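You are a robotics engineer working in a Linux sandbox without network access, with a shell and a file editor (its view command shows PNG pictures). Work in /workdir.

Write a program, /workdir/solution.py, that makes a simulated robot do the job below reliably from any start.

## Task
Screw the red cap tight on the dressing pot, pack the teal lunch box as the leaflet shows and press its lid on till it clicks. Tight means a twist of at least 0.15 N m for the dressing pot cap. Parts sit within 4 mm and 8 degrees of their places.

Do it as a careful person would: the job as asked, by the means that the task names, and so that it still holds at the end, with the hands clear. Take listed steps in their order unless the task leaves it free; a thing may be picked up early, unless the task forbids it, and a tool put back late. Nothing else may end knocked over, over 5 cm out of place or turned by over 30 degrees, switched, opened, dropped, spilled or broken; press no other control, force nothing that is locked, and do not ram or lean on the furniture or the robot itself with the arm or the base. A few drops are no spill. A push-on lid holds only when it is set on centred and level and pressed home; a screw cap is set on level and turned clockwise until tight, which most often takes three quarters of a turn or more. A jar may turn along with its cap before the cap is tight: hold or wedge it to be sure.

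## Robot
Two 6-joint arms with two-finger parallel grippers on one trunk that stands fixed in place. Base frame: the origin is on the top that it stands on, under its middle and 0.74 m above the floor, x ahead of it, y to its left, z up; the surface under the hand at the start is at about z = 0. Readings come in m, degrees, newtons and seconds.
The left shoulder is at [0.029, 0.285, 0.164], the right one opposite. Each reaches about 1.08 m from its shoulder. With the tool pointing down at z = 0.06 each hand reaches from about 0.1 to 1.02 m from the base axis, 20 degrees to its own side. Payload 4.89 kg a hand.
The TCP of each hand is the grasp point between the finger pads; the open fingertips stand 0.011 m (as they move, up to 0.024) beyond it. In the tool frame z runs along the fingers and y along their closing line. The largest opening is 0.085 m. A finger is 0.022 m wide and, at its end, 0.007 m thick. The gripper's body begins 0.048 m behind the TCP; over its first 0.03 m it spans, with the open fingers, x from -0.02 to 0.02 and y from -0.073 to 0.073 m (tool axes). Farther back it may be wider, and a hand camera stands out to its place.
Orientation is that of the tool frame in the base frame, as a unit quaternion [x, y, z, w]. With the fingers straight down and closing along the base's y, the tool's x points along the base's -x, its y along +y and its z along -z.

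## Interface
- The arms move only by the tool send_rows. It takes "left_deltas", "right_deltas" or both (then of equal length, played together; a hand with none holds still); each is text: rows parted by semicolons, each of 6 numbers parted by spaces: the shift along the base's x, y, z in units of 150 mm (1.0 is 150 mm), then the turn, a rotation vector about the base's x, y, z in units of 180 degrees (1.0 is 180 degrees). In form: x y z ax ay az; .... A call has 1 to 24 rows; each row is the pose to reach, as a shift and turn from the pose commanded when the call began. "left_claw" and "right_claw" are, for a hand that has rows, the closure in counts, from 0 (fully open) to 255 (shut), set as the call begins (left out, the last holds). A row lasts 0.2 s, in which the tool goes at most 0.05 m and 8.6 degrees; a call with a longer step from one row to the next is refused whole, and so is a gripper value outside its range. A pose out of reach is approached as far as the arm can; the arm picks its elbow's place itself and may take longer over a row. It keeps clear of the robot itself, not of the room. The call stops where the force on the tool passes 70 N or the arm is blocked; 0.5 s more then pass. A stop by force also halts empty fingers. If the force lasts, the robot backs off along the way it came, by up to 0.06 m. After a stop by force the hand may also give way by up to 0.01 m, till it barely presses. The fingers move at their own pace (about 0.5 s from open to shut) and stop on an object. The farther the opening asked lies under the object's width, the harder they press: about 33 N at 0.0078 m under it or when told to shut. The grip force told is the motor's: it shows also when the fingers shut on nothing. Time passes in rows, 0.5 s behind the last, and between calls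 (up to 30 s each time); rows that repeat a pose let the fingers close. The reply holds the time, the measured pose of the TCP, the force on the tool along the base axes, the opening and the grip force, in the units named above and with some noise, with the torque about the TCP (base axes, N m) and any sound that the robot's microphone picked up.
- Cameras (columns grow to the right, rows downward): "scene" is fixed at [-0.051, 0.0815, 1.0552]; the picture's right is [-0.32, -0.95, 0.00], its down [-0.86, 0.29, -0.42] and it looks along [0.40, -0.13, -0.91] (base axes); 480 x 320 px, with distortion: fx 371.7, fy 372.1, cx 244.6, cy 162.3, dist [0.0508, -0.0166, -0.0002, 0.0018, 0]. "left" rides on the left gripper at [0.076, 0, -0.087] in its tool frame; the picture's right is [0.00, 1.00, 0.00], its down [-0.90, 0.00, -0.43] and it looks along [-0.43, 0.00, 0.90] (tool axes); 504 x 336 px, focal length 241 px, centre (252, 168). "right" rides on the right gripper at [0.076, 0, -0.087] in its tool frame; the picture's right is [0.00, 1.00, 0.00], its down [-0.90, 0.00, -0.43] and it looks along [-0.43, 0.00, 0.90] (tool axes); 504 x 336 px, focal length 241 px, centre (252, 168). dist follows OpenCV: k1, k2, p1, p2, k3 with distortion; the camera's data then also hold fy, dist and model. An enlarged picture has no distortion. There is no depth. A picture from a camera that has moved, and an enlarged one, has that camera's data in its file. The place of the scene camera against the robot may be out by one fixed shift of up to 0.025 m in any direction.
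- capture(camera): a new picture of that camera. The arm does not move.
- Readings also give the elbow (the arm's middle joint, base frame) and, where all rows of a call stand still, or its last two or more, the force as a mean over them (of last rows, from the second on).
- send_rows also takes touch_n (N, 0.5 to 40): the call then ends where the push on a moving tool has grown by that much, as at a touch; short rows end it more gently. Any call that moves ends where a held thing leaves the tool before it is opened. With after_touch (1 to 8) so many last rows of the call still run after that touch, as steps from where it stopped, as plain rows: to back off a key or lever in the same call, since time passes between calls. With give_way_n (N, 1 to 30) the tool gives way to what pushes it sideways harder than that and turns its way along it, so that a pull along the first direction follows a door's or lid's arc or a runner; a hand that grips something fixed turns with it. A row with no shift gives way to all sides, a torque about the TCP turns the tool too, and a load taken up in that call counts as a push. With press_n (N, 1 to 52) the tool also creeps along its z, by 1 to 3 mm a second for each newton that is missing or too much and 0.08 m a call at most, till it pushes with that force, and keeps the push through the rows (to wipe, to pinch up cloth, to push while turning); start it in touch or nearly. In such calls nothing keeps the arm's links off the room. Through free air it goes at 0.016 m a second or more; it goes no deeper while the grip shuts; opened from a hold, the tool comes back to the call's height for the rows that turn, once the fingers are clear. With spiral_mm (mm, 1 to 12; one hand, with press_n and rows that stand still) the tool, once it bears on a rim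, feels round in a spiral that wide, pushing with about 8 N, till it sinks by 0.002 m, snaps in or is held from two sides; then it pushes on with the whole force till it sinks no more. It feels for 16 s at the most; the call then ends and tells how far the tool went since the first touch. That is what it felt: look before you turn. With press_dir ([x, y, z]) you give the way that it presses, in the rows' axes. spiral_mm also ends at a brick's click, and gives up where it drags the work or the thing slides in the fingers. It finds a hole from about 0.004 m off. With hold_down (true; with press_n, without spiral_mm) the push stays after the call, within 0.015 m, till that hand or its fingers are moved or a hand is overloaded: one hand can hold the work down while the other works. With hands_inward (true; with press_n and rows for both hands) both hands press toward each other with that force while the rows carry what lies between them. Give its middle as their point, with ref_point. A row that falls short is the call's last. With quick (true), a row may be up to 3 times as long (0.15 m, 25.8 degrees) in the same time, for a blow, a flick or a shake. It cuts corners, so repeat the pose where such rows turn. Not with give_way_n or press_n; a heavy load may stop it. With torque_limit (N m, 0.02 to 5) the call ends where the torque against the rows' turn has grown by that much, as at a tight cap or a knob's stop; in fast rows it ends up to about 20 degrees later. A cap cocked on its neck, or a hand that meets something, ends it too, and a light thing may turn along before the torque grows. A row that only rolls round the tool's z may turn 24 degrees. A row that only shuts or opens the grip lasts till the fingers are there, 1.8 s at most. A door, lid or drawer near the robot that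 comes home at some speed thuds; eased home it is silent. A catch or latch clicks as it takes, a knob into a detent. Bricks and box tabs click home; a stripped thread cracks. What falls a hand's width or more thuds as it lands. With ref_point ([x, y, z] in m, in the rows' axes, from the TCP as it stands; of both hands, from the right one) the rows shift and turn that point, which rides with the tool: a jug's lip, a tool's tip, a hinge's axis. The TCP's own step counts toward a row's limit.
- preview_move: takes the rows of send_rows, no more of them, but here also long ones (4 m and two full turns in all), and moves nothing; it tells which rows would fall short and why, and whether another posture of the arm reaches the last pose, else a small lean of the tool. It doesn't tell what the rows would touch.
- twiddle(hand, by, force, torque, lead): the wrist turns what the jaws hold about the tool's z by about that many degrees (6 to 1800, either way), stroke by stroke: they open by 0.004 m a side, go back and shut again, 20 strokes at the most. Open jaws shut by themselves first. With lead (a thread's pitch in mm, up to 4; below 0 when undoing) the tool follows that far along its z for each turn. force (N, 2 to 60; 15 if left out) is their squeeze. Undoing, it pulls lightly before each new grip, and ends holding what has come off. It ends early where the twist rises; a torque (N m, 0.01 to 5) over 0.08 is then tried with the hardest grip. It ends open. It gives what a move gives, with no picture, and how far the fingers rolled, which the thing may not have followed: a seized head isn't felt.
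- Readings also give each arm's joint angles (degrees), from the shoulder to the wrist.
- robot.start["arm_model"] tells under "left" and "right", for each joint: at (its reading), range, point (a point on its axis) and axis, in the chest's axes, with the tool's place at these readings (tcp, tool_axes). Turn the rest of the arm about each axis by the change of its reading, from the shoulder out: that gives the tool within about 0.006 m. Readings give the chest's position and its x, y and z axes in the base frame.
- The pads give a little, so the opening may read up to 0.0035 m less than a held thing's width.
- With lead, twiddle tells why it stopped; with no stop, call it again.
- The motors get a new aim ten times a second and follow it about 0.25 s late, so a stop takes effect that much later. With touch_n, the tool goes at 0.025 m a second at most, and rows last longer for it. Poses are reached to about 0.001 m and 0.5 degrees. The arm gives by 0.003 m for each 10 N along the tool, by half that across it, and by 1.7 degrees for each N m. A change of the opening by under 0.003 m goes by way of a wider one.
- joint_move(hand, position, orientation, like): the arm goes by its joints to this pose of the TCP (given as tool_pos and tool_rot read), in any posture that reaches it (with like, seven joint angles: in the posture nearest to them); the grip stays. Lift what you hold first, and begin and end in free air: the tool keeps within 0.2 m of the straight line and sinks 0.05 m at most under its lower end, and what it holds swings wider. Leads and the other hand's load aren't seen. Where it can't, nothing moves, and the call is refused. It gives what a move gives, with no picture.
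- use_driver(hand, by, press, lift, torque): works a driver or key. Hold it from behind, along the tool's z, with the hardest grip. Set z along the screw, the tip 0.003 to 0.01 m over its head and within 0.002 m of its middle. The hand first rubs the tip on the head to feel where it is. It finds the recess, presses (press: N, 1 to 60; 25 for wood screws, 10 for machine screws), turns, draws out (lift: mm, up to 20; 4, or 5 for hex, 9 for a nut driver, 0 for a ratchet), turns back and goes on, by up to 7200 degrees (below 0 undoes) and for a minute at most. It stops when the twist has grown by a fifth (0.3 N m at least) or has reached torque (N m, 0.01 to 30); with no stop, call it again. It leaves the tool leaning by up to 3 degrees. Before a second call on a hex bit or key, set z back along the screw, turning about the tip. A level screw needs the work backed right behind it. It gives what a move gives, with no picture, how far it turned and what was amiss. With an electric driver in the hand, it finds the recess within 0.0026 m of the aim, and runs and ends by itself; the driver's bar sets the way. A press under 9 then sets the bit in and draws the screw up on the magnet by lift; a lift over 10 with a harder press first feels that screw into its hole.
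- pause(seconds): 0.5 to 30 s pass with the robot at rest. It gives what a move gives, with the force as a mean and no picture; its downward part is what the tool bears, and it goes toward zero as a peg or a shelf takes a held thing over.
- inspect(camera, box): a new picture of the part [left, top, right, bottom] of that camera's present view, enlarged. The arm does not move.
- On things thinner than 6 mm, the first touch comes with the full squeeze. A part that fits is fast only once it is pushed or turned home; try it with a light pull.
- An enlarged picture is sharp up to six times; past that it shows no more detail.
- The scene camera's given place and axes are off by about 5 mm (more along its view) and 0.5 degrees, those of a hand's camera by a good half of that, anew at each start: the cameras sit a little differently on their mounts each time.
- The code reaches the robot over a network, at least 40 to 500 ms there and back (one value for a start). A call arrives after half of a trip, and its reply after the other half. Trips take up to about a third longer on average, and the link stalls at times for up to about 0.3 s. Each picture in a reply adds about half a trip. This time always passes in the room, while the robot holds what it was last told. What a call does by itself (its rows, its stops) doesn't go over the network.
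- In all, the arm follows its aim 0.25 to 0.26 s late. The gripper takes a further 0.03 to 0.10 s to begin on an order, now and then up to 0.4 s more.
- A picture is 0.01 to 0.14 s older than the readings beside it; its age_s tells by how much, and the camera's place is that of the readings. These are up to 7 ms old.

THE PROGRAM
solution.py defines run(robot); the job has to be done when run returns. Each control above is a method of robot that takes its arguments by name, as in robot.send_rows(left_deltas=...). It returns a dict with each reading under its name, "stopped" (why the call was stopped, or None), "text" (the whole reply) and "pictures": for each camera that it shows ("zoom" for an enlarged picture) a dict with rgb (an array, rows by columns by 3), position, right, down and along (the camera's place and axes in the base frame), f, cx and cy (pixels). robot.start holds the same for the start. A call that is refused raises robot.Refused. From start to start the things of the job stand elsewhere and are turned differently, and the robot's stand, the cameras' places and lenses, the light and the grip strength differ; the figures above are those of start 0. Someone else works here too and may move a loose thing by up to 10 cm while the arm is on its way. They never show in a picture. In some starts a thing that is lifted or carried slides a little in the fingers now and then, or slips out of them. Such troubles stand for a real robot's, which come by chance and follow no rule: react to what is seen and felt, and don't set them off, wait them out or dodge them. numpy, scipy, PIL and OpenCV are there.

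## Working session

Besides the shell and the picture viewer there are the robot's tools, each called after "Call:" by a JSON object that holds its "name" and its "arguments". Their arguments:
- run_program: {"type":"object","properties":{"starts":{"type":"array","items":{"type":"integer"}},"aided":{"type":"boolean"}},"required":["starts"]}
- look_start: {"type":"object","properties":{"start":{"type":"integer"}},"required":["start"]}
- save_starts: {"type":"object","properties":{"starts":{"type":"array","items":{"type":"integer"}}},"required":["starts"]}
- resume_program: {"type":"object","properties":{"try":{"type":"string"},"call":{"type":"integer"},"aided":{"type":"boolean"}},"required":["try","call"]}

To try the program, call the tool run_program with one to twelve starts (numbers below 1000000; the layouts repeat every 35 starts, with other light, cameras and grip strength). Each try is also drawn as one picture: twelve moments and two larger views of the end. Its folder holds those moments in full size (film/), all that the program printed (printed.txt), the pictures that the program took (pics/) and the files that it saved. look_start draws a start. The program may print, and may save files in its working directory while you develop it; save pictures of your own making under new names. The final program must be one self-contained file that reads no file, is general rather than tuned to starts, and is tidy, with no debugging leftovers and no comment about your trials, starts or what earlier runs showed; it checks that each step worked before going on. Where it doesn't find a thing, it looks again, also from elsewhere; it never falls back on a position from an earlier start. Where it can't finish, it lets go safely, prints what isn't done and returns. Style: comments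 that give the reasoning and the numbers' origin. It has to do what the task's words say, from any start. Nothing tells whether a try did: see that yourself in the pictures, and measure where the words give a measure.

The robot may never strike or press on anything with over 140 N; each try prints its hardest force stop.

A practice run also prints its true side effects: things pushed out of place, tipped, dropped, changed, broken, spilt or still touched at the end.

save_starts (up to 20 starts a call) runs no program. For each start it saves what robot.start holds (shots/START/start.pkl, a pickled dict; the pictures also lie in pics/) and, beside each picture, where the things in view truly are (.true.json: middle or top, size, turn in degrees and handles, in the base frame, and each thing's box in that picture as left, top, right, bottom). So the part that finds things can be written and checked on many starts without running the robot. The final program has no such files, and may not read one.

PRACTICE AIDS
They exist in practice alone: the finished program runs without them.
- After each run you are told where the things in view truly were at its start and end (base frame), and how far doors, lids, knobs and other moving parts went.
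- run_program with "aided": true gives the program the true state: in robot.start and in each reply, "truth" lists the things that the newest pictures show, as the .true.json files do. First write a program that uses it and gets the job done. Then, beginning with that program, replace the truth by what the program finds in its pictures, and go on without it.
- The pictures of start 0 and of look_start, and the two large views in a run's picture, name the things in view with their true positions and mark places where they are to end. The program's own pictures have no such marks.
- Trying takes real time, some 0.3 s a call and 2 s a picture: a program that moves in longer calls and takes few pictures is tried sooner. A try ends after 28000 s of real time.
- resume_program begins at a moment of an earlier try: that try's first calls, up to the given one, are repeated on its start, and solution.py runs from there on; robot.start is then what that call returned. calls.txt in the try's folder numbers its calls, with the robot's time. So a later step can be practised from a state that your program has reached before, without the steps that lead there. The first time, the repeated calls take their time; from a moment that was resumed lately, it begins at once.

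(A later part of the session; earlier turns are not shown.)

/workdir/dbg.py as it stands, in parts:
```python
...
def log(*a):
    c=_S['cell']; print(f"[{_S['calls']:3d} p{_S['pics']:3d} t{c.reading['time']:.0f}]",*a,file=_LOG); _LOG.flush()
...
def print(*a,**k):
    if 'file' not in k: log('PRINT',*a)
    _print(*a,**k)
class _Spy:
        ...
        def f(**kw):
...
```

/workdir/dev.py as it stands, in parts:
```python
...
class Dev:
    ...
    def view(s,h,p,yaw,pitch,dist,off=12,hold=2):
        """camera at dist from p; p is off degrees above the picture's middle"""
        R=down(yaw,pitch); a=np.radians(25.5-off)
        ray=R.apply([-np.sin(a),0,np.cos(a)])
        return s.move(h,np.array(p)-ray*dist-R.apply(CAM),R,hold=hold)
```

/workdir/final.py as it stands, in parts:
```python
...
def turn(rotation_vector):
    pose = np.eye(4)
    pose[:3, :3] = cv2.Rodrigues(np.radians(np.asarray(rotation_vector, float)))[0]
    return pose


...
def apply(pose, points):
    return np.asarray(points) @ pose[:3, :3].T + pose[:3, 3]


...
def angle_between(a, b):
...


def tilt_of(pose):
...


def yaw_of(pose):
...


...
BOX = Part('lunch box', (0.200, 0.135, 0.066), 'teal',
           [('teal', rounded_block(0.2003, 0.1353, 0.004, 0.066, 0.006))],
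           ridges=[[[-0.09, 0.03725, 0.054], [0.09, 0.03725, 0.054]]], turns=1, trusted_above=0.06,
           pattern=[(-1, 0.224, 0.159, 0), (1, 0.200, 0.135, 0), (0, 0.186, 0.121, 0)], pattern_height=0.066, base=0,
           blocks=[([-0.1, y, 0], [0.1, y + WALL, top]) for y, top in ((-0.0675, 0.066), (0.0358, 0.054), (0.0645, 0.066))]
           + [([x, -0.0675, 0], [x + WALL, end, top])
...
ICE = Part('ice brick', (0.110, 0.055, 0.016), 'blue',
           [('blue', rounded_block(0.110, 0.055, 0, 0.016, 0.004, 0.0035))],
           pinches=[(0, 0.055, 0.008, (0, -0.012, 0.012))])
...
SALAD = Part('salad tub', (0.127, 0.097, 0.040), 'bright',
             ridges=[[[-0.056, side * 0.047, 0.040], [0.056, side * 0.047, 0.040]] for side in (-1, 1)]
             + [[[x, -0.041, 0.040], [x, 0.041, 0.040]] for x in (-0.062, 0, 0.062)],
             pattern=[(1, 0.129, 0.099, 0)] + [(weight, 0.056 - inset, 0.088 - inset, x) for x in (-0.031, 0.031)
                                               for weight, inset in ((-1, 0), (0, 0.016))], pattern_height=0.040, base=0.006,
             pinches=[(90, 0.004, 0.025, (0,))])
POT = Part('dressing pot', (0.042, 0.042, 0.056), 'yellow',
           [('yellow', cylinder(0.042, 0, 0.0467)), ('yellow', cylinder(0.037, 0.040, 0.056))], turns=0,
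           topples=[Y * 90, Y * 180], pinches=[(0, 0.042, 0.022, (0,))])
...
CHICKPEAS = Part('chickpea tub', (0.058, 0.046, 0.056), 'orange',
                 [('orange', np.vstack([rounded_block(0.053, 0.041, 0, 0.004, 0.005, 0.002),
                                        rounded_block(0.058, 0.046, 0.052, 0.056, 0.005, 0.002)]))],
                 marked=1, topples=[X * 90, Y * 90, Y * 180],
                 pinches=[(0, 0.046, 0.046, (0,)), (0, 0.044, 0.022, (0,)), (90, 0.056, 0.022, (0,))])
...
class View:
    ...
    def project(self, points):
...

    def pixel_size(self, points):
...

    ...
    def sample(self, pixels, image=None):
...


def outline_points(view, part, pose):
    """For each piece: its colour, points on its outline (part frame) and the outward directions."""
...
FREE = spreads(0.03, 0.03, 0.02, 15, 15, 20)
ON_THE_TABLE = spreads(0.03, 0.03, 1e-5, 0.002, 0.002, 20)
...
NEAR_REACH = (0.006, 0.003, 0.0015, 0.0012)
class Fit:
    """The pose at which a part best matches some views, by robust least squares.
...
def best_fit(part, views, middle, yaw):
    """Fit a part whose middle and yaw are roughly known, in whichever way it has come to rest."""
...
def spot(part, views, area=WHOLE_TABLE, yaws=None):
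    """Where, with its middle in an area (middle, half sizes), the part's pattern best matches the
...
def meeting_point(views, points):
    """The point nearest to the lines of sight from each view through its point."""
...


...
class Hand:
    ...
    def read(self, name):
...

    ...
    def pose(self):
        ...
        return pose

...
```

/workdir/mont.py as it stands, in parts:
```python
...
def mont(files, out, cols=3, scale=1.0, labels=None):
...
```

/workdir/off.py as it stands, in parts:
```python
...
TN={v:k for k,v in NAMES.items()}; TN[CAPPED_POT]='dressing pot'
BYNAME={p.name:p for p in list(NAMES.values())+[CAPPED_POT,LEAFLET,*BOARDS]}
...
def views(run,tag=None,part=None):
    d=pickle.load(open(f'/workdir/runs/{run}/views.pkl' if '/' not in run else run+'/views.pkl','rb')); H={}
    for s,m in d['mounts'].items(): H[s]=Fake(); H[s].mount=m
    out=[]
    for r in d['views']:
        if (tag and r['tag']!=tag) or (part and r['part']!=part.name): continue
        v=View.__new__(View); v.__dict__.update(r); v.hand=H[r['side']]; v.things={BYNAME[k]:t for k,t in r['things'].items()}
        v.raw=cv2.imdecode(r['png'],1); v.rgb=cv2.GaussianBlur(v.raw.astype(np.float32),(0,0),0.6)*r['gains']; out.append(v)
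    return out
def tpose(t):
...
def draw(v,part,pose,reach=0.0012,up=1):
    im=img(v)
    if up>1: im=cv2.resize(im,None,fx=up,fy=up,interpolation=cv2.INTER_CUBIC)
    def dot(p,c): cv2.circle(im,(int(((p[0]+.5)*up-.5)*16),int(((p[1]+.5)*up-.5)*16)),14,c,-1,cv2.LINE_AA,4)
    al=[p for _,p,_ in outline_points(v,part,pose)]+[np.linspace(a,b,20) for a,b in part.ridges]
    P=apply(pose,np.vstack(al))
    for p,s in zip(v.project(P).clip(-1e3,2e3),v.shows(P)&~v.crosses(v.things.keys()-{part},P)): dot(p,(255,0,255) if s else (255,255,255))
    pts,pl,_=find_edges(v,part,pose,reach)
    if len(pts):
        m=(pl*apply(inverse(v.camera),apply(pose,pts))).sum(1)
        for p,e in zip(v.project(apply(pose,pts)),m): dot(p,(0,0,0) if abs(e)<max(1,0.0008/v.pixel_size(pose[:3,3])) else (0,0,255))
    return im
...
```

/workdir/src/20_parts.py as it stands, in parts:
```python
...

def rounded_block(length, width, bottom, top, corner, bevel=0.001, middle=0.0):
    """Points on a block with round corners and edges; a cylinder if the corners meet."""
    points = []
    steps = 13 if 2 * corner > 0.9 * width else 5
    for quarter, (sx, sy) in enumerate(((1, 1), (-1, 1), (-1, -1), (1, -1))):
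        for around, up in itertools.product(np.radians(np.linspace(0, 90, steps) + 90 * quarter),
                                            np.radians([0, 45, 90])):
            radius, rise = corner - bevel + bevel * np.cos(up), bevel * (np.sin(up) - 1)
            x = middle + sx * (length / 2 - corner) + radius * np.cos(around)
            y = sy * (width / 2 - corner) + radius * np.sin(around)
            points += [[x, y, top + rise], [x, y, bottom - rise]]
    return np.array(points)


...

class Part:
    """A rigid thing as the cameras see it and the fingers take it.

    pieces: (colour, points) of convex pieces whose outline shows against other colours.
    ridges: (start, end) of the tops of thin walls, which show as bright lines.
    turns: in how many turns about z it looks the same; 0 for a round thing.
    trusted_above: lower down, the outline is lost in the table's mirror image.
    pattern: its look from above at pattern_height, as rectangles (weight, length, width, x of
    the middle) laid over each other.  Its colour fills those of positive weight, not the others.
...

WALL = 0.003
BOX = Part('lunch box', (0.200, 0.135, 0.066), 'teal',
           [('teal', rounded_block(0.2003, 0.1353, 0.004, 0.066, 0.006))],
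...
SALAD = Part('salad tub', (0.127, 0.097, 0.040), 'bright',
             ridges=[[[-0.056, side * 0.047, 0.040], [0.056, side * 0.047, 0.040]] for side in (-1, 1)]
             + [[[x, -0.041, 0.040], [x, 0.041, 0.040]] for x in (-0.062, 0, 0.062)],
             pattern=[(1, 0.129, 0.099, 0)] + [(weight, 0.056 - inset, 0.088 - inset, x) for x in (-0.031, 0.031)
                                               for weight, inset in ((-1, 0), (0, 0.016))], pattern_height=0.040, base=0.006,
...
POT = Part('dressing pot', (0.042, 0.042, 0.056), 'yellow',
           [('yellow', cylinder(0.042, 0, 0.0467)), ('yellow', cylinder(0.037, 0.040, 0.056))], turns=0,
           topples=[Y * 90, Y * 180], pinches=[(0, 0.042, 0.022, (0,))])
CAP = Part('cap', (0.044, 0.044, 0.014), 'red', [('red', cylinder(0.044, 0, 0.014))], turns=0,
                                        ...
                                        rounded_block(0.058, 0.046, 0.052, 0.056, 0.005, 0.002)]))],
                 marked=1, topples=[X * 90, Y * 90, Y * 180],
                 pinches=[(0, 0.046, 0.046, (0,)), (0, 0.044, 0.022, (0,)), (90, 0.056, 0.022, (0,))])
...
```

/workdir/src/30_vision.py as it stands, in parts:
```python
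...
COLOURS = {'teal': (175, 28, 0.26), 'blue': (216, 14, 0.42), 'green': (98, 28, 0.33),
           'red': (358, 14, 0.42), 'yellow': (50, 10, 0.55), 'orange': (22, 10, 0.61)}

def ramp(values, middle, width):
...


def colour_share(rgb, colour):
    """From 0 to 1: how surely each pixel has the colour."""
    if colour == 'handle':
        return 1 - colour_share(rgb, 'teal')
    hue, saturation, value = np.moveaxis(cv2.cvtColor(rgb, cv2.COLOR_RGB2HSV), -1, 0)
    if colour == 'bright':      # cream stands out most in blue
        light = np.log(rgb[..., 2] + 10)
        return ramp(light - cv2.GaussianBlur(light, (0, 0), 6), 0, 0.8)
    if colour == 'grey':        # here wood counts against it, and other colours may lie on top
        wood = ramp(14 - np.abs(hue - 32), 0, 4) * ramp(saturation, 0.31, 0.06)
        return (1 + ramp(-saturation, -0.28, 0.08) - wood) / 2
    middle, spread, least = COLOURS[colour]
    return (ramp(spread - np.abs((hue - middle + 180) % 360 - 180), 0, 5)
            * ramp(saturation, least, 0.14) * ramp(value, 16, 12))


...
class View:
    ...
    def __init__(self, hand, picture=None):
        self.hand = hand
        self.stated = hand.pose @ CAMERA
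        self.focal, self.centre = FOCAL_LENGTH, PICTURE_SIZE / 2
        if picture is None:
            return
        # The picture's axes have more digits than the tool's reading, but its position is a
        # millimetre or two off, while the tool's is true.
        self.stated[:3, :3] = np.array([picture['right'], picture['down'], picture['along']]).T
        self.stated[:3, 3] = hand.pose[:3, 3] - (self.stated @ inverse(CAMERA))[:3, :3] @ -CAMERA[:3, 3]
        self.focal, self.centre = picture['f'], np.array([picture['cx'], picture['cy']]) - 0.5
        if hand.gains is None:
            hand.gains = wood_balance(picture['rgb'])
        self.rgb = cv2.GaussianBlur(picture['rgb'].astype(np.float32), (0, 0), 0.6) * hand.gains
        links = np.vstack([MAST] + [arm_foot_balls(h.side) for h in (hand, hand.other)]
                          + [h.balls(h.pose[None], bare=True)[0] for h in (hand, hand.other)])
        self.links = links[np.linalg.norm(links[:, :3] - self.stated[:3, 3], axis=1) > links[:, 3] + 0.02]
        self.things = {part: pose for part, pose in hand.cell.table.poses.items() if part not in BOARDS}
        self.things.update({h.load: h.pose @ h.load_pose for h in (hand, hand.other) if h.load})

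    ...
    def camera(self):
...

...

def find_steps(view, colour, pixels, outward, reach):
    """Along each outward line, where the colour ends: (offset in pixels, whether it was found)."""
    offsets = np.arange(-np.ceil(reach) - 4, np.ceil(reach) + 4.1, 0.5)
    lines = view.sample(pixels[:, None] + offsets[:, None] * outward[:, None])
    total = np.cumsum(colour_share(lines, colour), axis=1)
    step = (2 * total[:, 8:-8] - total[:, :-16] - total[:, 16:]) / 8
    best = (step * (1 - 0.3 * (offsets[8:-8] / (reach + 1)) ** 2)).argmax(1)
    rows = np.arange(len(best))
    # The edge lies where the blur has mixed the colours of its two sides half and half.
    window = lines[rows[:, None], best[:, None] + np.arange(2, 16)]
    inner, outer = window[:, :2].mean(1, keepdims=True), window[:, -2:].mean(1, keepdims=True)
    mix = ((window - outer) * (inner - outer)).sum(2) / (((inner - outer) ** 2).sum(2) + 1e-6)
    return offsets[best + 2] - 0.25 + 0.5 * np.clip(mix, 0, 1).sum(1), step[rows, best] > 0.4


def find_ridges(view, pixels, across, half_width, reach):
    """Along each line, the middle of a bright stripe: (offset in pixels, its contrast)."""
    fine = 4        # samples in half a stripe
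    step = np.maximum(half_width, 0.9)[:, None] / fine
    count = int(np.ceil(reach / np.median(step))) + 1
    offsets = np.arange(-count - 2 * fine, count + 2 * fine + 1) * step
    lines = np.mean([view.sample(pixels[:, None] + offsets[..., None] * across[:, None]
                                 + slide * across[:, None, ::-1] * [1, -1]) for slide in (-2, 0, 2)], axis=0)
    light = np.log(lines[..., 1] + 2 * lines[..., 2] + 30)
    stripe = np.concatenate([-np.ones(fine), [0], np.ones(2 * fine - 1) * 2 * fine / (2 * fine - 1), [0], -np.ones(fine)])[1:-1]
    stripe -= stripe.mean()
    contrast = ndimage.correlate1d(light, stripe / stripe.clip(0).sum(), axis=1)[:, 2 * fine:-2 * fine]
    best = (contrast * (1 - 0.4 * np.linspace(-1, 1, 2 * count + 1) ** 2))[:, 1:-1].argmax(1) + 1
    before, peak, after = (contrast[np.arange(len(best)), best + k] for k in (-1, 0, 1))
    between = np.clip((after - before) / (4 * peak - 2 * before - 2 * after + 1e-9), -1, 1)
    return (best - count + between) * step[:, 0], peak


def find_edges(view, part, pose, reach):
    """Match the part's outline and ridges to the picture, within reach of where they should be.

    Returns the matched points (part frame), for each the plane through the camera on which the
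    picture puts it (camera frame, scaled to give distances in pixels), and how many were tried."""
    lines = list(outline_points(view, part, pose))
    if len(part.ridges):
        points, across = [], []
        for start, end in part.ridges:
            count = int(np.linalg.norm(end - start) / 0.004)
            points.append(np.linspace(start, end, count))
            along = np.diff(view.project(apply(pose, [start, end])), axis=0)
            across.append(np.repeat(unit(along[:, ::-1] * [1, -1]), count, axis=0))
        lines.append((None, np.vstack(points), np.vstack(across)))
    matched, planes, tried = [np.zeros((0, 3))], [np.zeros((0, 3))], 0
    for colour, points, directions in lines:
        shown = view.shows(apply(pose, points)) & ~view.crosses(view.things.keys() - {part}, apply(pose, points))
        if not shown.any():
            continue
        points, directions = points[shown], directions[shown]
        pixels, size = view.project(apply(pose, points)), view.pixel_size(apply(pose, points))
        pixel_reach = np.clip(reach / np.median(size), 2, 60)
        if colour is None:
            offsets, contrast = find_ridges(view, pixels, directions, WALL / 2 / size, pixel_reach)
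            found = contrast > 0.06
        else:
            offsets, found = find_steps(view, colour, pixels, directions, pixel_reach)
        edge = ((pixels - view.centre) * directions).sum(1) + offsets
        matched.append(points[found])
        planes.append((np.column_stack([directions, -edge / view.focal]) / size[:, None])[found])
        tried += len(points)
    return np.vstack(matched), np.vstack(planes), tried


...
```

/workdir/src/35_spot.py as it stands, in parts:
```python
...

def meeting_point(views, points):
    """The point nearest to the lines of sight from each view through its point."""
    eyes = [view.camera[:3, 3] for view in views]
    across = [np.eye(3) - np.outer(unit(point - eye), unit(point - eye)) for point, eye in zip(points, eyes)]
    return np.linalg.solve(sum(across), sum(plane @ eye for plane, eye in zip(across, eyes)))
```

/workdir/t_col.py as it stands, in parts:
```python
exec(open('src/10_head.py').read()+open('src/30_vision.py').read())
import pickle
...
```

```bash
cd /workdir; grep -h "LEAD\|calibrate" runs/018*/log.txt | cut -c17-190; cat > t_cal.py <<'E'
exec(open('off.py').read())
ims=[]
for r in ('018_start44','018_start49'):
    V=[v for v in views(r,'calibrate')][1:5]; t=V[-1].truth['teal lunch box']
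    h=V[0].hand; f=Fit(BOX,V,tpose(t),ON_THE_TABLE,hand=h); print(f.shares,h.mount[:3,3])
    ims+=[draw(v,BOX,f.pose) for v in V]
mont(ims,'v/m.png',4,0.8)
E
python t_cal.py
```

```text
alibrate right lunch box at [278.  27.  33.] err [-0.1  0.3 -0. ] tilt 0.0/0 dyaw 0.1 sh [0.94 0.92 0.77 0.9 ] n [165 157 122 165] doubt 0.1 mount [-0.2  0.9  5.4] [0.16 0.31
alibrate left lunch box at [278.  28.  33.] err [-0.2  0.5 -0. ] tilt 0.0/0 dyaw -0.1 sh [0.93 0.85 0.62 0.84] n [165 159 124 158] doubt 0.1 mount [1.5 2.1 1.5] [-0.25  0.05 
alibrate right lunch box at [189.  55.  33.] err [ 0.   0.5 -0. ] tilt 0.0/0 dyaw -0.1 sh [0.98 1.   0.98 1.  ] n [165 154 123 165] doubt 0.1 mount [ 2.7  1.4 -0.9] [-0.12  0
alibrate left lunch box at [189.  55.  33.] err [-0.1  0.6 -0. ] tilt 0.0/0 dyaw -0.4 sh [0.99 1.   0.98 0.98] n [165 165  99 165] doubt 0.1 mount [-0.8 -1.2 -4.4] [-0.13  0.
alibrate right lunch box at [351.   4.  33.] err [-1.  -0.3 -0. ] tilt 0.0/0 dyaw 0.4 sh [0.96 0.84 0.95 0.84] n [165 165 133 165] doubt 0.1 mount [-0.5 -4.3 -6. ] [-0.28  0.
alibrate left lunch box at [351.   3.  33.] err [-1.3 -0.6 -0. ] tilt 0.0/0 dyaw 0.5 sh [0.96 0.84 0.82 0.8 ] n [165 165  99 165] doubt 0.1 mount [  3.1  -1.4 -11.2] [-0.21 -
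te(hand)
.py", line 1139, in calibrate
alibrate right lunch box at [370.  70.  33.] err [ 0.   0.1 -0. ] tilt 0.0/0 dyaw 0.5 sh [0.93 0.91 0.69 0.92] n [165 163 123 165] doubt 0.1 mount [-4.7 -0.9 -6.4] [-0.1   0.
alibrate left lunch box at [371.  70.  33.] err [ 0.5 -0.1 -0. ] tilt 0.0/0 dyaw 0.5 sh [0.93 0.97 0.8  0.94] n [165 165 134 165] doubt 0.1 mount [ 0.5  3.6 -2.6] [ 0.21 -0.2
alibrate right lunch box at [378.  -7.  33.] err [-0.  -0.4 -0. ] tilt 0.0/0 dyaw -0.5 sh [0.98 0.94 0.72 0.97] n [165 158  99 165] doubt 0.1 mount [-2.1  1.8 -1.4] [-0.15  0
alibrate left lunch box at [378.  -7.  33.] err [ 0.2 -0.4 -0. ] tilt 0.0/0 dyaw -0.7 sh [0.97 0.95 0.8  0.94] n [165 154 123 165] doubt 0.1 mount [-0.4  0.3  4.6] [-0.31 -0.
alibrate right lunch box at [384. -48.  33.] err [0.4 0.1 0. ] tilt 0.0/0 dyaw 0.6 sh [0.99 0.81 0.74 0.82] n [165 165 123 163] doubt 0.1 mount [1.4 0.6 2.8] [ 0.19 -0.13 -0.
alibrate left lunch box at [384. -48.  33.] err [-0.2 -0.2 -0. ] tilt 0.0/0 dyaw 0.4 sh [0.8  0.88 0.64 0.88] n [165 160  99 165] doubt 0.1 mount [-0.5 -1.9 -3.5] [ 0.21 -0.1
te(hand)
.py", line 1139, in calibrate
alibrate right lunch box at [374. -55.  33.] err [ 0.6 -0.1 -0. ] tilt 0.0/0 dyaw 0.4 sh [0.97 0.99 0.88 0.99] n [165 157 123 165] doubt 0.1 mount [-0.3  0.6 -2.3] [-0.08  0.
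alibrate left lunch box at [374. -55.  33.] err [ 0.5 -0.4 -0. ] tilt 0.0/0 dyaw 0.4 sh [1.   0.96 0.67 0.97] n [165 165 122 162] doubt 0.1 mount [ 2.4  1.8 -4.6] [-0.11  0.1
alibrate right lunch box at [219.  90.  33.] err [-0.2 -0.5  0. ] tilt 0.0/0 dyaw -0.1 sh [0.97 1.   0.98 1.  ] n [165 158 122 165] doubt 0.1 mount [-0.8 -2.4  0.2] [-0.36 -0
alibrate left lunch box at [219.  91.  33.] err [-0.1 -0.4 -0. ] tilt 0.0/0 dyaw -0.3 sh [0.96 0.93 0.86 0.99] n [165 165 132 165] doubt 0.1 mount [-2.2  2.  -0.5] [-0.23  0.
alibrate right lunch box at [188.  56.  33.] err [-0.6 -0.   0. ] tilt 0.0/0 dyaw 0.6 sh [0.99 0.84 0.98 1.  ] n [165 165  99 165] doubt 0.1 mount [-1.4 -3.1 -0.1] [ 0.09  0.
alibrate left lunch box at [188.  56.  33.] err [-0.8 -0.2 -0. ] tilt 0.0/0 dyaw 0.1 sh [1.   1.   1.   0.99] n [165 158 122 165] doubt 0.1 mount [ 0.6 -1.  -2.5] [-0.02 -0.3
alibrate right lunch box at [ 378. -105.   33.] err [ 0.7  0.7 -0. ] tilt 0.0/0 dyaw 0.8 sh [0.82 0.85 0.69 0.92] n [165 165 134 165] doubt 0.1 mount [-2.1 -1.1 -1.2] [-0.19 
alibrate left lunch box at [ 377. -106.   33.] err [-0.4  0.2 -0. ] tilt 0.0/0 dyaw 0.3 sh [0.92 0.95 0.86 0.92] n [165 165 122 164] doubt 0.1 mount [ 5.2 -4.2 -4.2] [-0.08 -
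[0.8969697  0.8427673  0.55555556 0.83636364] [ 0.00104186  0.00021662 -0.00418412]
[0.96969697 0.9030303  0.71311475 0.58282209] [-0.00021314  0.00135188 -0.00446073]
```

View /workdir/v/m.png

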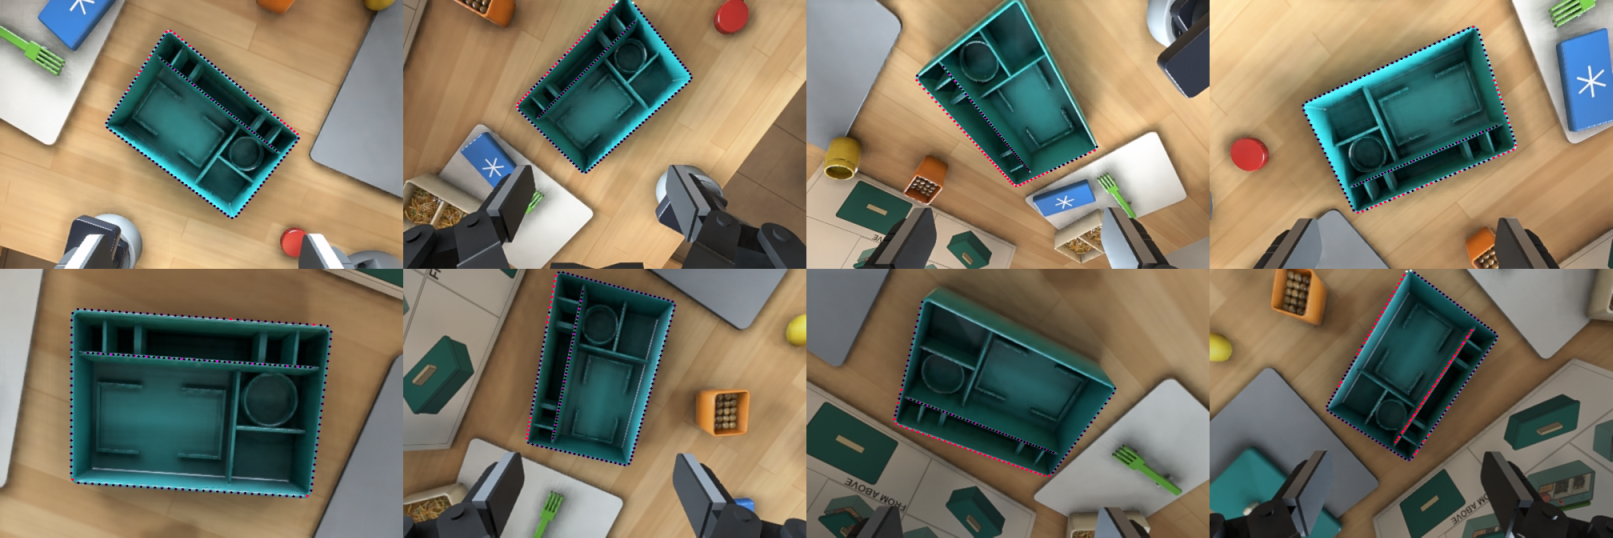

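```bash
cd /workdir; cat > t_prof.py <<'E'
exec(open('off.py').read())
rows=[]
def strip(v,part,pose,span=0.005):
    out=[]
    for col,pts,o in outline_points(v,part,pose):
        if col=='handle' or not len(pts): continue
        P=apply(pose,pts); k=np.linspace(-span,span,61)[None,:,None]/v.pixel_size(P)[:,None,None]
        out.append(v.sample(v.project(P)[:,None]+k*o[:,None]))
    s=np.clip(np.vstack(out).transpose(1,0,2)[::-1,:,::-1],0,255).astype(np.uint8); s=cv2.resize(s,(500,61),interpolation=cv2.INTER_NEAREST); s[30,::4]=255; s[0]=0
    return cv2.resize(s,None,fx=1,fy=1.5)
for r in ('018_start44','018_start49','018_start45'):
    V=[v for v in views(r,'calibrate')][1:5]; t=V[-1].truth['teal lunch box']
    h=V[0].hand; h.mount=np.eye(4); f=Fit(BOX,V,tpose(t),ON_THE_TABLE,hand=h)
    rows+=[strip(v,BOX,f.pose) for v in V[1:]]
for r in ('018_start40','018_start45','018_start53','018_start56'):
  for p in (POT,CHICKPEAS):
    V=views(r,'examine',p)[1::2]; t=V[-1].truth[TN[p]]; f=Fit(p,V,tpose(t),ON_THE_TABLE,NEAR_REACH); print(r,p.name,f.shares.round(2),[round(v.pixel_size(f.pose[:3,3])*1000,2) for v in V])
    rows+=[strip(v,p,f.pose) for v in V[:3]]
mont(rows,'v/m.png',3)
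E
python t_prof.py
```

```text
018_start40 dressing pot [0.75 0.46 0.5  0.77] [np.float64(0.37), np.float64(0.4), np.float64(0.43), np.float64(0.41)]
018_start40 chickpea tub [0.63 0.65 0.66 0.29] [np.float64(0.38), np.float64(0.44), np.float64(0.43), np.float64(0.44)]
018_start45 dressing pot [0.43 0.44 0.32 1.  ] [np.float64(0.4), np.float64(0.38), np.float64(0.38), np.float64(0.41)]
018_start45 chickpea tub [0.79 0.6  0.75 0.87] [np.float64(0.41), np.float64(0.4), np.float64(0.48), np.float64(0.43)]
018_start53 dressing pot [0.48 0.57 0.57 1.  ] [np.float64(0.42), np.float64(0.37), np.float64(0.37), np.float64(0.42)]
018_start53 chickpea tub [0.64 0.92 0.75 0.97] [np.float64(0.39), np.float64(0.39), np.float64(0.39), np.float64(0.33)]
018_start56 dressing pot [0.19 0.15 0.15 0.16] [np.float64(0.37), np.float64(0.32), np.float64(0.4), np.float64(0.41)]
018_start56 chickpea tub [0.42 0.37 0.39 0.49] [np.float64(0.38), np.float64(0.45), np.float64(0.38), np.float64(0.35)]
```

View /workdir/v/m.png

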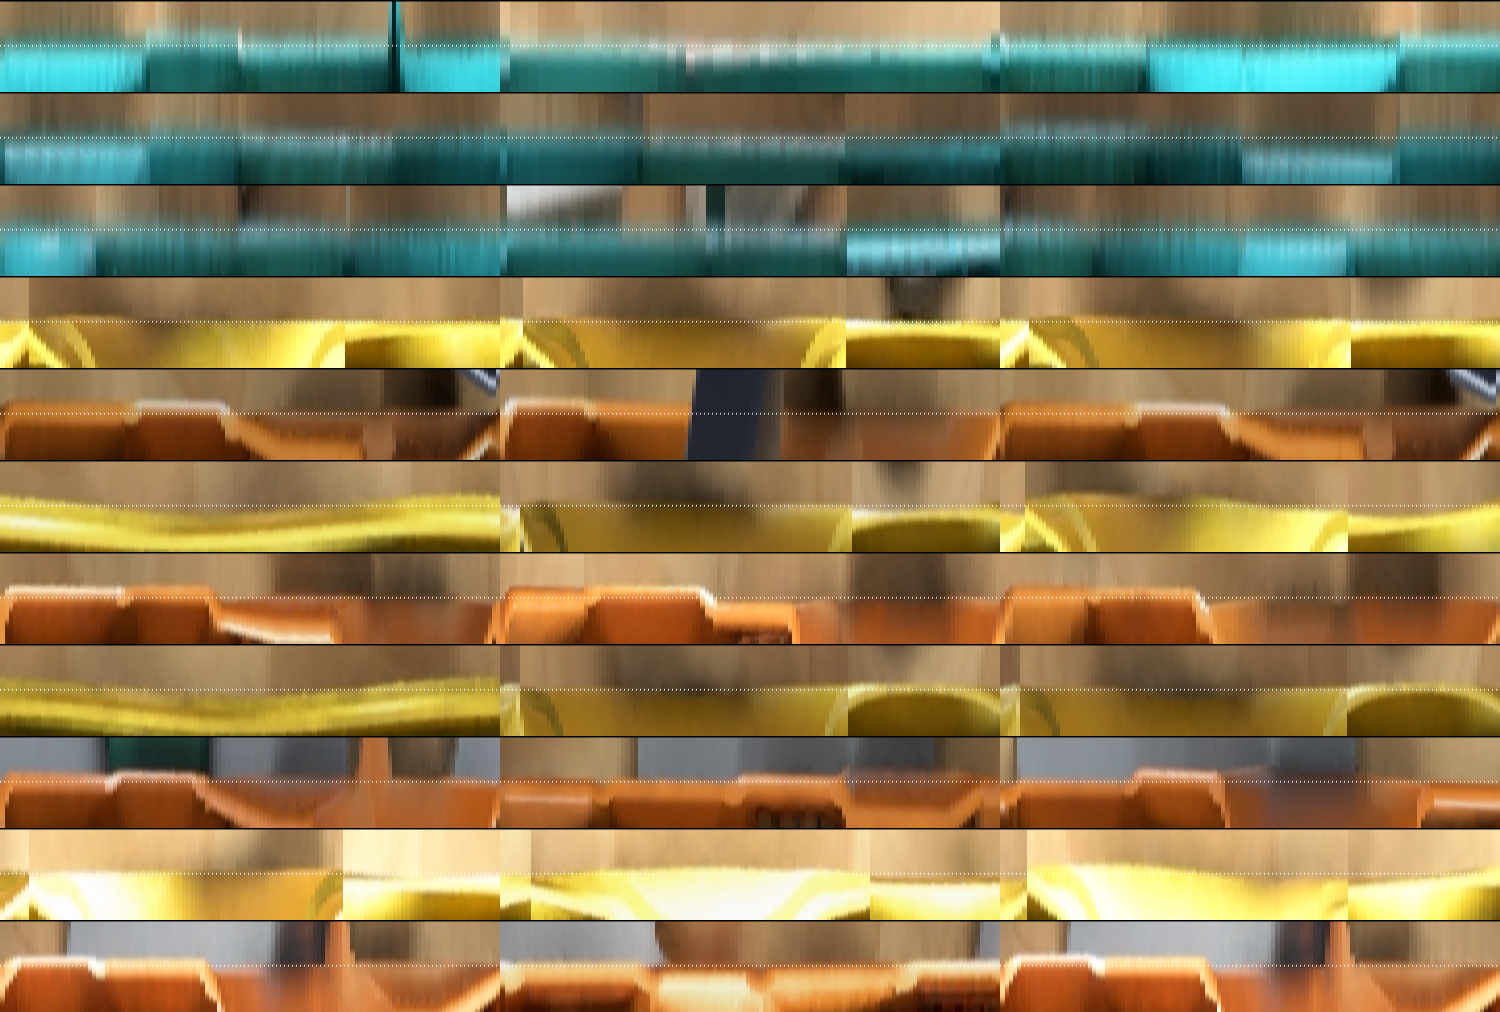

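```bash
cd /workdir; cat > t_ex.py <<'E'
exec(open('off.py').read())
import os
parts=[BYNAME[n] for n in sys.argv[1].split(',')]; runs=sys.argv[2:] or sorted(glob.glob('runs/018*'))
ims=[];lab=[]
for p in parts:
    E=[];t0=time.time()
    for r in runs:
        V=views(r,'examine',p); k=0
        while k+3<len(V):
            w=V[k:k+4]
            if w[1].focal<245 and p.size[0]<0.1: k+=1; continue
            k+=4; t=w[3].truth.get(TN[p])
            if not t or 'start35' in r and p in(ICE,SALAD): continue
            pts=[];sc=[]
            for v in w[::2]:
                s,pose=spot(p,[v],(t['centre'][:2],[0.1,0.1]))[0]; pts.append(apply(pose,Z*p.pattern_height)); sc.append(s)
            mid=meeting_point(w[1::2],pts)+p.middle-Z*p.pattern_height
            f=best_fit(p,w[1::2],mid,yaw_of(pose)); free=Fit(p,w[1::2],f.pose,FREE,NEAR_REACH); per=360/p.turns if p.turns else 1e-9
            e=(apply(f.pose,p.middle)-t['centre'])*1000; ef=(apply(free.pose,p.middle)-t['centre'])*1000
            row=[*e,tilt_of(f.pose)-t['tilt'],(yaw_of(f.pose)-t['yaw']+per/2)%per-per/2,ef[2],tilt_of(free.pose)-t['tilt'],f.share,f.shares.min(),min(sc),np.linalg.norm(mid-t['centre'])*1000]; E.append(row)
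            if abs(e).max()>1.5 or abs(row[3])>2.5 or abs(row[4])>2 or f.share<0.68:
                print('  ',r[-7:],w[0].id,t['tilt'],np.round(row,2)); ims+=[draw(v,p,f.pose) for v in w[1::2]]; lab+=[r[-7:]]*2
    E=np.array(E); print(p.name,len(E),'med',np.median(E,0).round(2),'mad',np.median(abs(E-np.median(E,0)),0).round(2),'min',E[:,7:10].min(0).round(2),f'{(time.time()-t0)/len(E):.1f}s')
if ims: mont(ims[:12],'v/m.png',4,0.75,lab)
E
python t_ex.py "dressing pot,chickpea tub" | tail -32 | cut -c1-220
```

```text
   start38 42 0 [-0.58  0.27  0.    0.    0.   -0.5   0.57  0.65  0.5   0.5  15.87]
   start40 38 0 [ 0.66  1.06  0.    0.    0.    0.13  0.58  0.62  0.48  0.35 17.99]
   start40 42 0 [ 0.88  0.52 -0.    0.    0.   -0.76  0.16  0.65  0.5   0.55 21.27]
   start45 38 0 [  0.32  -1.85  -4.68 176.48  -0.    -6.48 175.4    0.8    0.63   0.56  22.68]
   start45 42 0 [ -0.07  -0.52  -5.09 177.39  -0.    -5.02 177.4    0.77   0.59   0.59  18.8 ]
   start46 38 90 [-0.61 -0.49 -1.15 -3.8  -0.   -1.25 -3.83  0.93  0.88  0.6  12.24]
   start47 38 0 [ -0.4    0.3   -7.   179.57  -0.    -7.17 179.46   0.72   0.56   0.41  10.39]
   start47 42 0 [ -0.3    0.73  -6.96 179.7    0.    -7.07 179.62   0.68   0.51   0.5   15.63]
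   start53 38 0 [  0.42   0.41  -3.46 178.04   0.    -3.73 178.15   0.75   0.54   0.55  24.72]
   start54 38 0 [ 0.15  0.72  0.    0.   -0.    0.13  0.29  0.57  0.3   0.69 14.25]
   start56 38 0 [-1.8   1.84 -5.1   2.47  0.   -6.19  0.85  0.26  0.22  0.56 20.22]
   start56 42 0 [ 0.1   1.14 -4.25  4.05  0.   -4.08  4.1   0.38  0.27  0.58 20.48]
dressing pot 20 med [-0.09  0.29 -0.    0.    0.   -0.36  0.64  0.77  0.58  0.57 17.47] mad [0.31 0.48 0.13 0.41 0.   0.74 0.42 0.12 0.19 0.05 3.95] min [0.26 0.22 0.35] 2.2s
   start35 30 11 [-1.01 -0.78  0.43  1.74  0.34  0.4   1.68  0.66  0.6   0.35 32.1 ]
   start35 34 11 [-1.69  2.7   0.04 -6.6   0.08 -0.09 -6.64  0.57  0.25  0.39 25.36]
   start38 30 0 [-0.47  0.65  2.03  1.17  0.26  2.07  1.09  0.95  0.89  0.67 11.12]
   start38 34 0 [-0.1   0.94  1.87  1.63  0.61  1.86  1.62  0.96  0.93  0.67 16.72]
   start40 30 0 [-1.71  0.38  2.8   0.46  0.13  2.79  0.45  0.84  0.78  0.48 25.78]
   start40 34 0 [-0.38  0.61  1.82  4.91  0.37  1.83  4.92  0.64  0.53  0.41 33.  ]
   start46 30 0 [-0.81 -0.52 -2.47  1.57 -0.01 -2.48  1.6   0.82  0.79  0.49 11.52]
   start47 30 0 [-0.87  0.05 -0.    0.    0.59  0.12  0.38  0.66  0.38  0.43 17.7 ]
   start47 34 0 [-0.21 -0.06  4.   91.78 44.87  3.51 93.14  0.58  0.57  0.46 30.24]
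   start51 34 0 [ 0.38  0.05 -0.    0.    1.25 -1.3   0.79  0.63  0.61  0.46 19.98]
   start54 30 12 [  1.9   -0.54   6.13  99.78 -16.32   6.27 100.38   0.66   0.56   0.46  47.78]
   start54 34 12 [-0.83 -0.55  1.72 -0.09  0.45  1.51 -0.64  0.89  0.84  0.5  30.15]
   start56 30 0 [ 4.77 -0.19 -8.    0.   -0.02 -7.54  1.77  0.43  0.33  0.53 28.76]
   start56 34 0 [ 0.14 -0.45 -1.19  4.7   0.99 -1.19  4.69  0.64  0.61  0.53 32.78]
chickpea tub 20 med [-0.43 -0.01  0.02  0.52  0.36  0.42  1.09  0.71  0.63  0.46 25.57] mad [0.44 0.47 1.29 0.57 0.3  1.52 0.66 0.1  0.09 0.03 7.65] min [0.43 0.25 0.35] 2.3s
```

```bash
cd /workdir; python - <<'E'
p='src/30_vision.py'; s=open(p).read()
s=s.replace('''    middle, spread, least = COLOURS[colour]
''','''    middle, spread, least = COLOURS[colour]
    if colour == 'yellow':      # in bright light its red and green are cut off, and it turns pale
        least = least - 0.45 * ramp(hue, 48, 8) * ramp(value, 170, 60)
''')
s=s.replace("'yellow': (50, 10, 0.55)","'yellow': (54, 14, 0.55)")
s=s.replace('''0.6) * hand.gains
''','''0.6) * hand.gains
        self.rgb = self.rgb.clip(0, 255 * hand.gains.min())      # what was cut off stays white
''')
a=s.index("def find_steps("); b=s.index("def find_ridges(")
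s=s[:a]+'''def find_steps(view, colour, pixels, outward, size, reach):
    """Along each outward line, where the colour ends: (offset in pixels, whether it was found)."""
    glint = int(np.clip(0.005 / size, 3, 16))       # samples, of half a pixel, in 2.5 mm
    count = 2 * int(np.ceil(reach))
    offsets = np.arange(-count - 8 - glint, count + 9 + glint) / 2
    lines = view.sample(pixels[:, None] + offsets[:, None] * outward[:, None])
    shares = colour_share(lines, colour)
    if colour != 'handle':
        # A rounded edge glints white; a thin bright line right beyond the colour belongs to it.
        light = np.log(lines[..., 2] + 10)
        thin = light - ndimage.grey_opening(light, (1, 2 * glint + 1))
        behind = ndimage.maximum_filter1d(shares, glint + 1, origin=glint // 2)
        shares = np.maximum(shares, np.minimum(ramp(thin, 0.12, 0.1), behind))
    lines, total, offsets = lines[:, glint:-glint], np.cumsum(shares[:, glint:-glint], axis=1), offsets[glint:-glint]
    step = (2 * total[:, 8:-8] - total[:, :-16] - total[:, 16:]) / 8
    best = (step * (1 - 0.3 * (offsets[8:-8] / (reach + 1)) ** 2)).argmax(1)
    rows = np.arange(len(best))
    # The edge lies at the steepest change of colour close to that step.
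    slope = np.linalg.norm(lines[:, 2:] - lines[:, :-2], axis=2)[rows[:, None], best[:, None] + np.arange(3, 13)]
    weight = (slope - 0.6 * slope.max(1, keepdims=True)).clip(0) + 1e-6
    return offsets[best + 4] + 0.5 * (weight @ np.arange(10)) / weight.sum(1), step[rows, best] > 0.4


'''+s[b:]
s=s.replace("find_steps(view, colour, pixels, directions, pixel_reach)","find_steps(view, colour, pixels, directions, np.median(size), pixel_reach)")
s=s.replace("    if len(part.ridges):\n","    if len(part.ridges) and angle_between(view.camera[:3, 3] - apply(pose, part.ridges[0, 0]), pose[:3, 2]) < 65:\n")
s=s.replace('''            count = int(np.linalg.norm(end - start) / 0.004)
            points.append(np.linspace(start, end, count))
''','''            count = int(np.ceil(np.linalg.norm(end - start) / min(0.004, part.radius / 14)))
            points.append(start + (end - start) * (np.arange(count)[:, None] + 0.5) / count)
''')
open(p,'w').write(s)
p='src/35_spot.py'; s=open(p).read()
s=s.replace('''def meeting_point(''','''def blot_middle(view, part, point):
    """The middle of the coloured blot that a tall part makes round a point, at that point's height."""
    rows, columns = np.indices(view.rgb.shape[:2])
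    near = np.hypot(*(np.stack([columns, rows]) - view.project(point)[:, None, None])) < 1.6 * part.radius / view.pixel_size(point)
    mask = near & (np.max([colour_share(view.rgb, colour) for colour, _ in part.pieces], 0) > 0.5)
    labels, count = ndimage.label(ndimage.binary_dilation(ndimage.binary_opening(mask), iterations=2))
    if not count:
        return point
    blot = np.argwhere(labels == 1 + np.bincount(labels.ravel())[1:].argmax())[:, ::-1]
    moments = cv2.moments(cv2.convexHull(blot.astype(np.int32)))
    ray = view.camera[:3, :3] @ np.append((np.array([moments['m10'], moments['m01']]) / moments['m00'] - view.centre) / view.focal, 1)
    return view.camera[:3, 3] + ray * (point[2] - view.camera[2, 3]) / ray[2]


def meeting_point(''')
open(p,'w').write(s)
p='src/20_parts.py'; s=open(p).read()
s=s.replace('''class Part:''','''def rim(length, width, height, corner):
    """The four straight stretches of a tub's rim, as (start, end)."""
    x, y = (length - WALL) / 2, (width - WALL) / 2
    return [line for side in (-1, 1) for line in ([[corner - x, side * y, height], [x - corner, side * y, height]],
                                                  [[side * x, corner - y, height], [side * x, y - corner, height]])]


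def ring(diameter, height):
    """A round rim, as short straight stretches."""
    points = [apply(turn(Z * angle), [(diameter - WALL) / 2, 0, height]) for angle in range(0, 361, 15)]
    return list(zip(points, points[1:]))


class Part:''')
s=s.replace("WALL = 0.003\n","").replace("def rounded_block(","WALL = 0.003        # the thickness of the walls and dividers\n\n\ndef rounded_block(")
a=s.index("             ridges=[[[-0.056"); b=s.index("             pattern=[(1, 0.129")
s=s[:a]+"             ridges=rim(0.127, 0.097, 0.040, 0.006) + [[[0, -0.041, 0.040], [0, 0.041, 0.040]]],\n"+s[b:]
s=s.replace("0.040, 0.056))], turns=0,\n           topples","0.040, 0.056))], turns=0,\n           ridges=ring(0.037, 0.056), topples")
s=s.replace("                 marked=1, topples","                 ridges=rim(0.058, 0.046, 0.056, 0.004), marked=1, topples")
open(p,'w').write(s)
s=open('t_ex.py').read()
s=s.replace("pts.append(apply(pose,Z*p.pattern_height)); sc.append(s)","pts.append(apply(pose,Z*p.pattern_height)); sc.append(s)\n                if p.topples: pts[-1]=blot_middle(v,p,pts[-1])")
open('t_ex.py','w').write(s)
s=open('off.py').read()
s=s.replace("0.6)*r['gains'];","0.6)*r['gains']; v.rgb=v.rgb.clip(0,255*r['gains'].min());").replace("np.linspace(a,b,20) for","np.linspace(a,b,2+int(np.linalg.norm(b-a)/0.006)) for")
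open('off.py','w').write(s)
E
python t_ex.py "dressing pot,chickpea tub" | tail -32 | cut -c1-220
```

```text
   start45 38 0 [-0.14 -0.77  0.68  2.6  -0.    0.67  2.59  0.68  0.4   0.6   1.8 ]
   start45 42 0 [ -0.17  -0.58  -5.5  177.57  -0.    -5.27 177.43   0.81   0.66   0.7    2.45]
   start54 38 0 [ 0.64  0.53  0.06  0.83  0.   -0.02  0.85  0.68  0.59  0.75  5.3 ]
dressing pot 20 med [ 0.09  0.21  0.18  0.79 -0.    0.42  0.9   0.77  0.65  0.65  3.32] mad [0.25 0.34 0.36 0.36 0.   0.4  0.3  0.07 0.09 0.07 1.87] min [0.68 0.4  0.41] 2.1s
   start38 30 0 [-0.43  0.92  2.03  1.02 -0.03  2.07  1.06  0.81  0.81  0.67  5.86]
   start38 34 0 [-0.13  1.18  1.82  1.    0.52  1.83  0.98  0.8   0.77  0.67  2.86]
   start40 30 0 [-0.75  0.52  2.86  1.69  0.26  2.88  1.65  0.85  0.76  0.48 10.09]
   start40 34 0 [0.37 0.88 2.32 2.87 0.21 2.36 2.94 0.71 0.56 0.41 8.2 ]
   start45 30 0 [0.06 0.09 2.29 1.37 0.38 2.27 1.37 0.85 0.77 0.47 8.88]
   start46 34 0 [ 0.16  0.42 -0.    0.   -0.25 -0.14  1.1   0.58  0.52  0.4   1.67]
   start47 34 0 [-0.13  0.23  1.39  3.31  0.3   1.39  3.28  0.76  0.73  0.46  9.45]
   start51 30 0 [ 0.46 -0.06  0.    0.    0.22  0.58  0.32  0.6   0.53  0.45  6.61]
   start51 34 0 [ 0.39 -0.23 -0.    0.   -0.01 -1.33  0.44  0.58  0.58  0.46  9.87]
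   start53 30 0 [-0.94  0.2   1.76  2.16  0.84  1.76  2.16  0.78  0.72  0.48 11.05]
   start53 34 0 [ 0.01  0.78 -0.    0.    0.32  0.6   3.59  0.63  0.53  0.45  8.34]
   start54 30 12 [ 0.22 -0.14  1.75  1.06  0.3   1.79  1.14  0.6   0.47  0.46  8.26]
   start54 34 12 [-0.71 -1.35  2.01 -0.85  0.59  2.   -0.82  0.66  0.65  0.5  17.37]
   start56 30 0 [ 0.31  0.43  0.51  1.22 -0.11  0.73  1.16  0.62  0.56  0.53 14.85]
   start56 34 0 [ -3.63  -0.84   5.58 100.18   5.42   5.6  100.11   0.71   0.6    0.53  14.12]
chickpea tub 20 med [-0.13  0.22  1.42  1.14  0.3   1.42  1.25  0.75  0.69  0.46  8.3 ] mad [0.37 0.29 0.74 1.14 0.23 0.67 0.86 0.09 0.1  0.03 1.86] min [0.58 0.47 0.35] 3.8s
```

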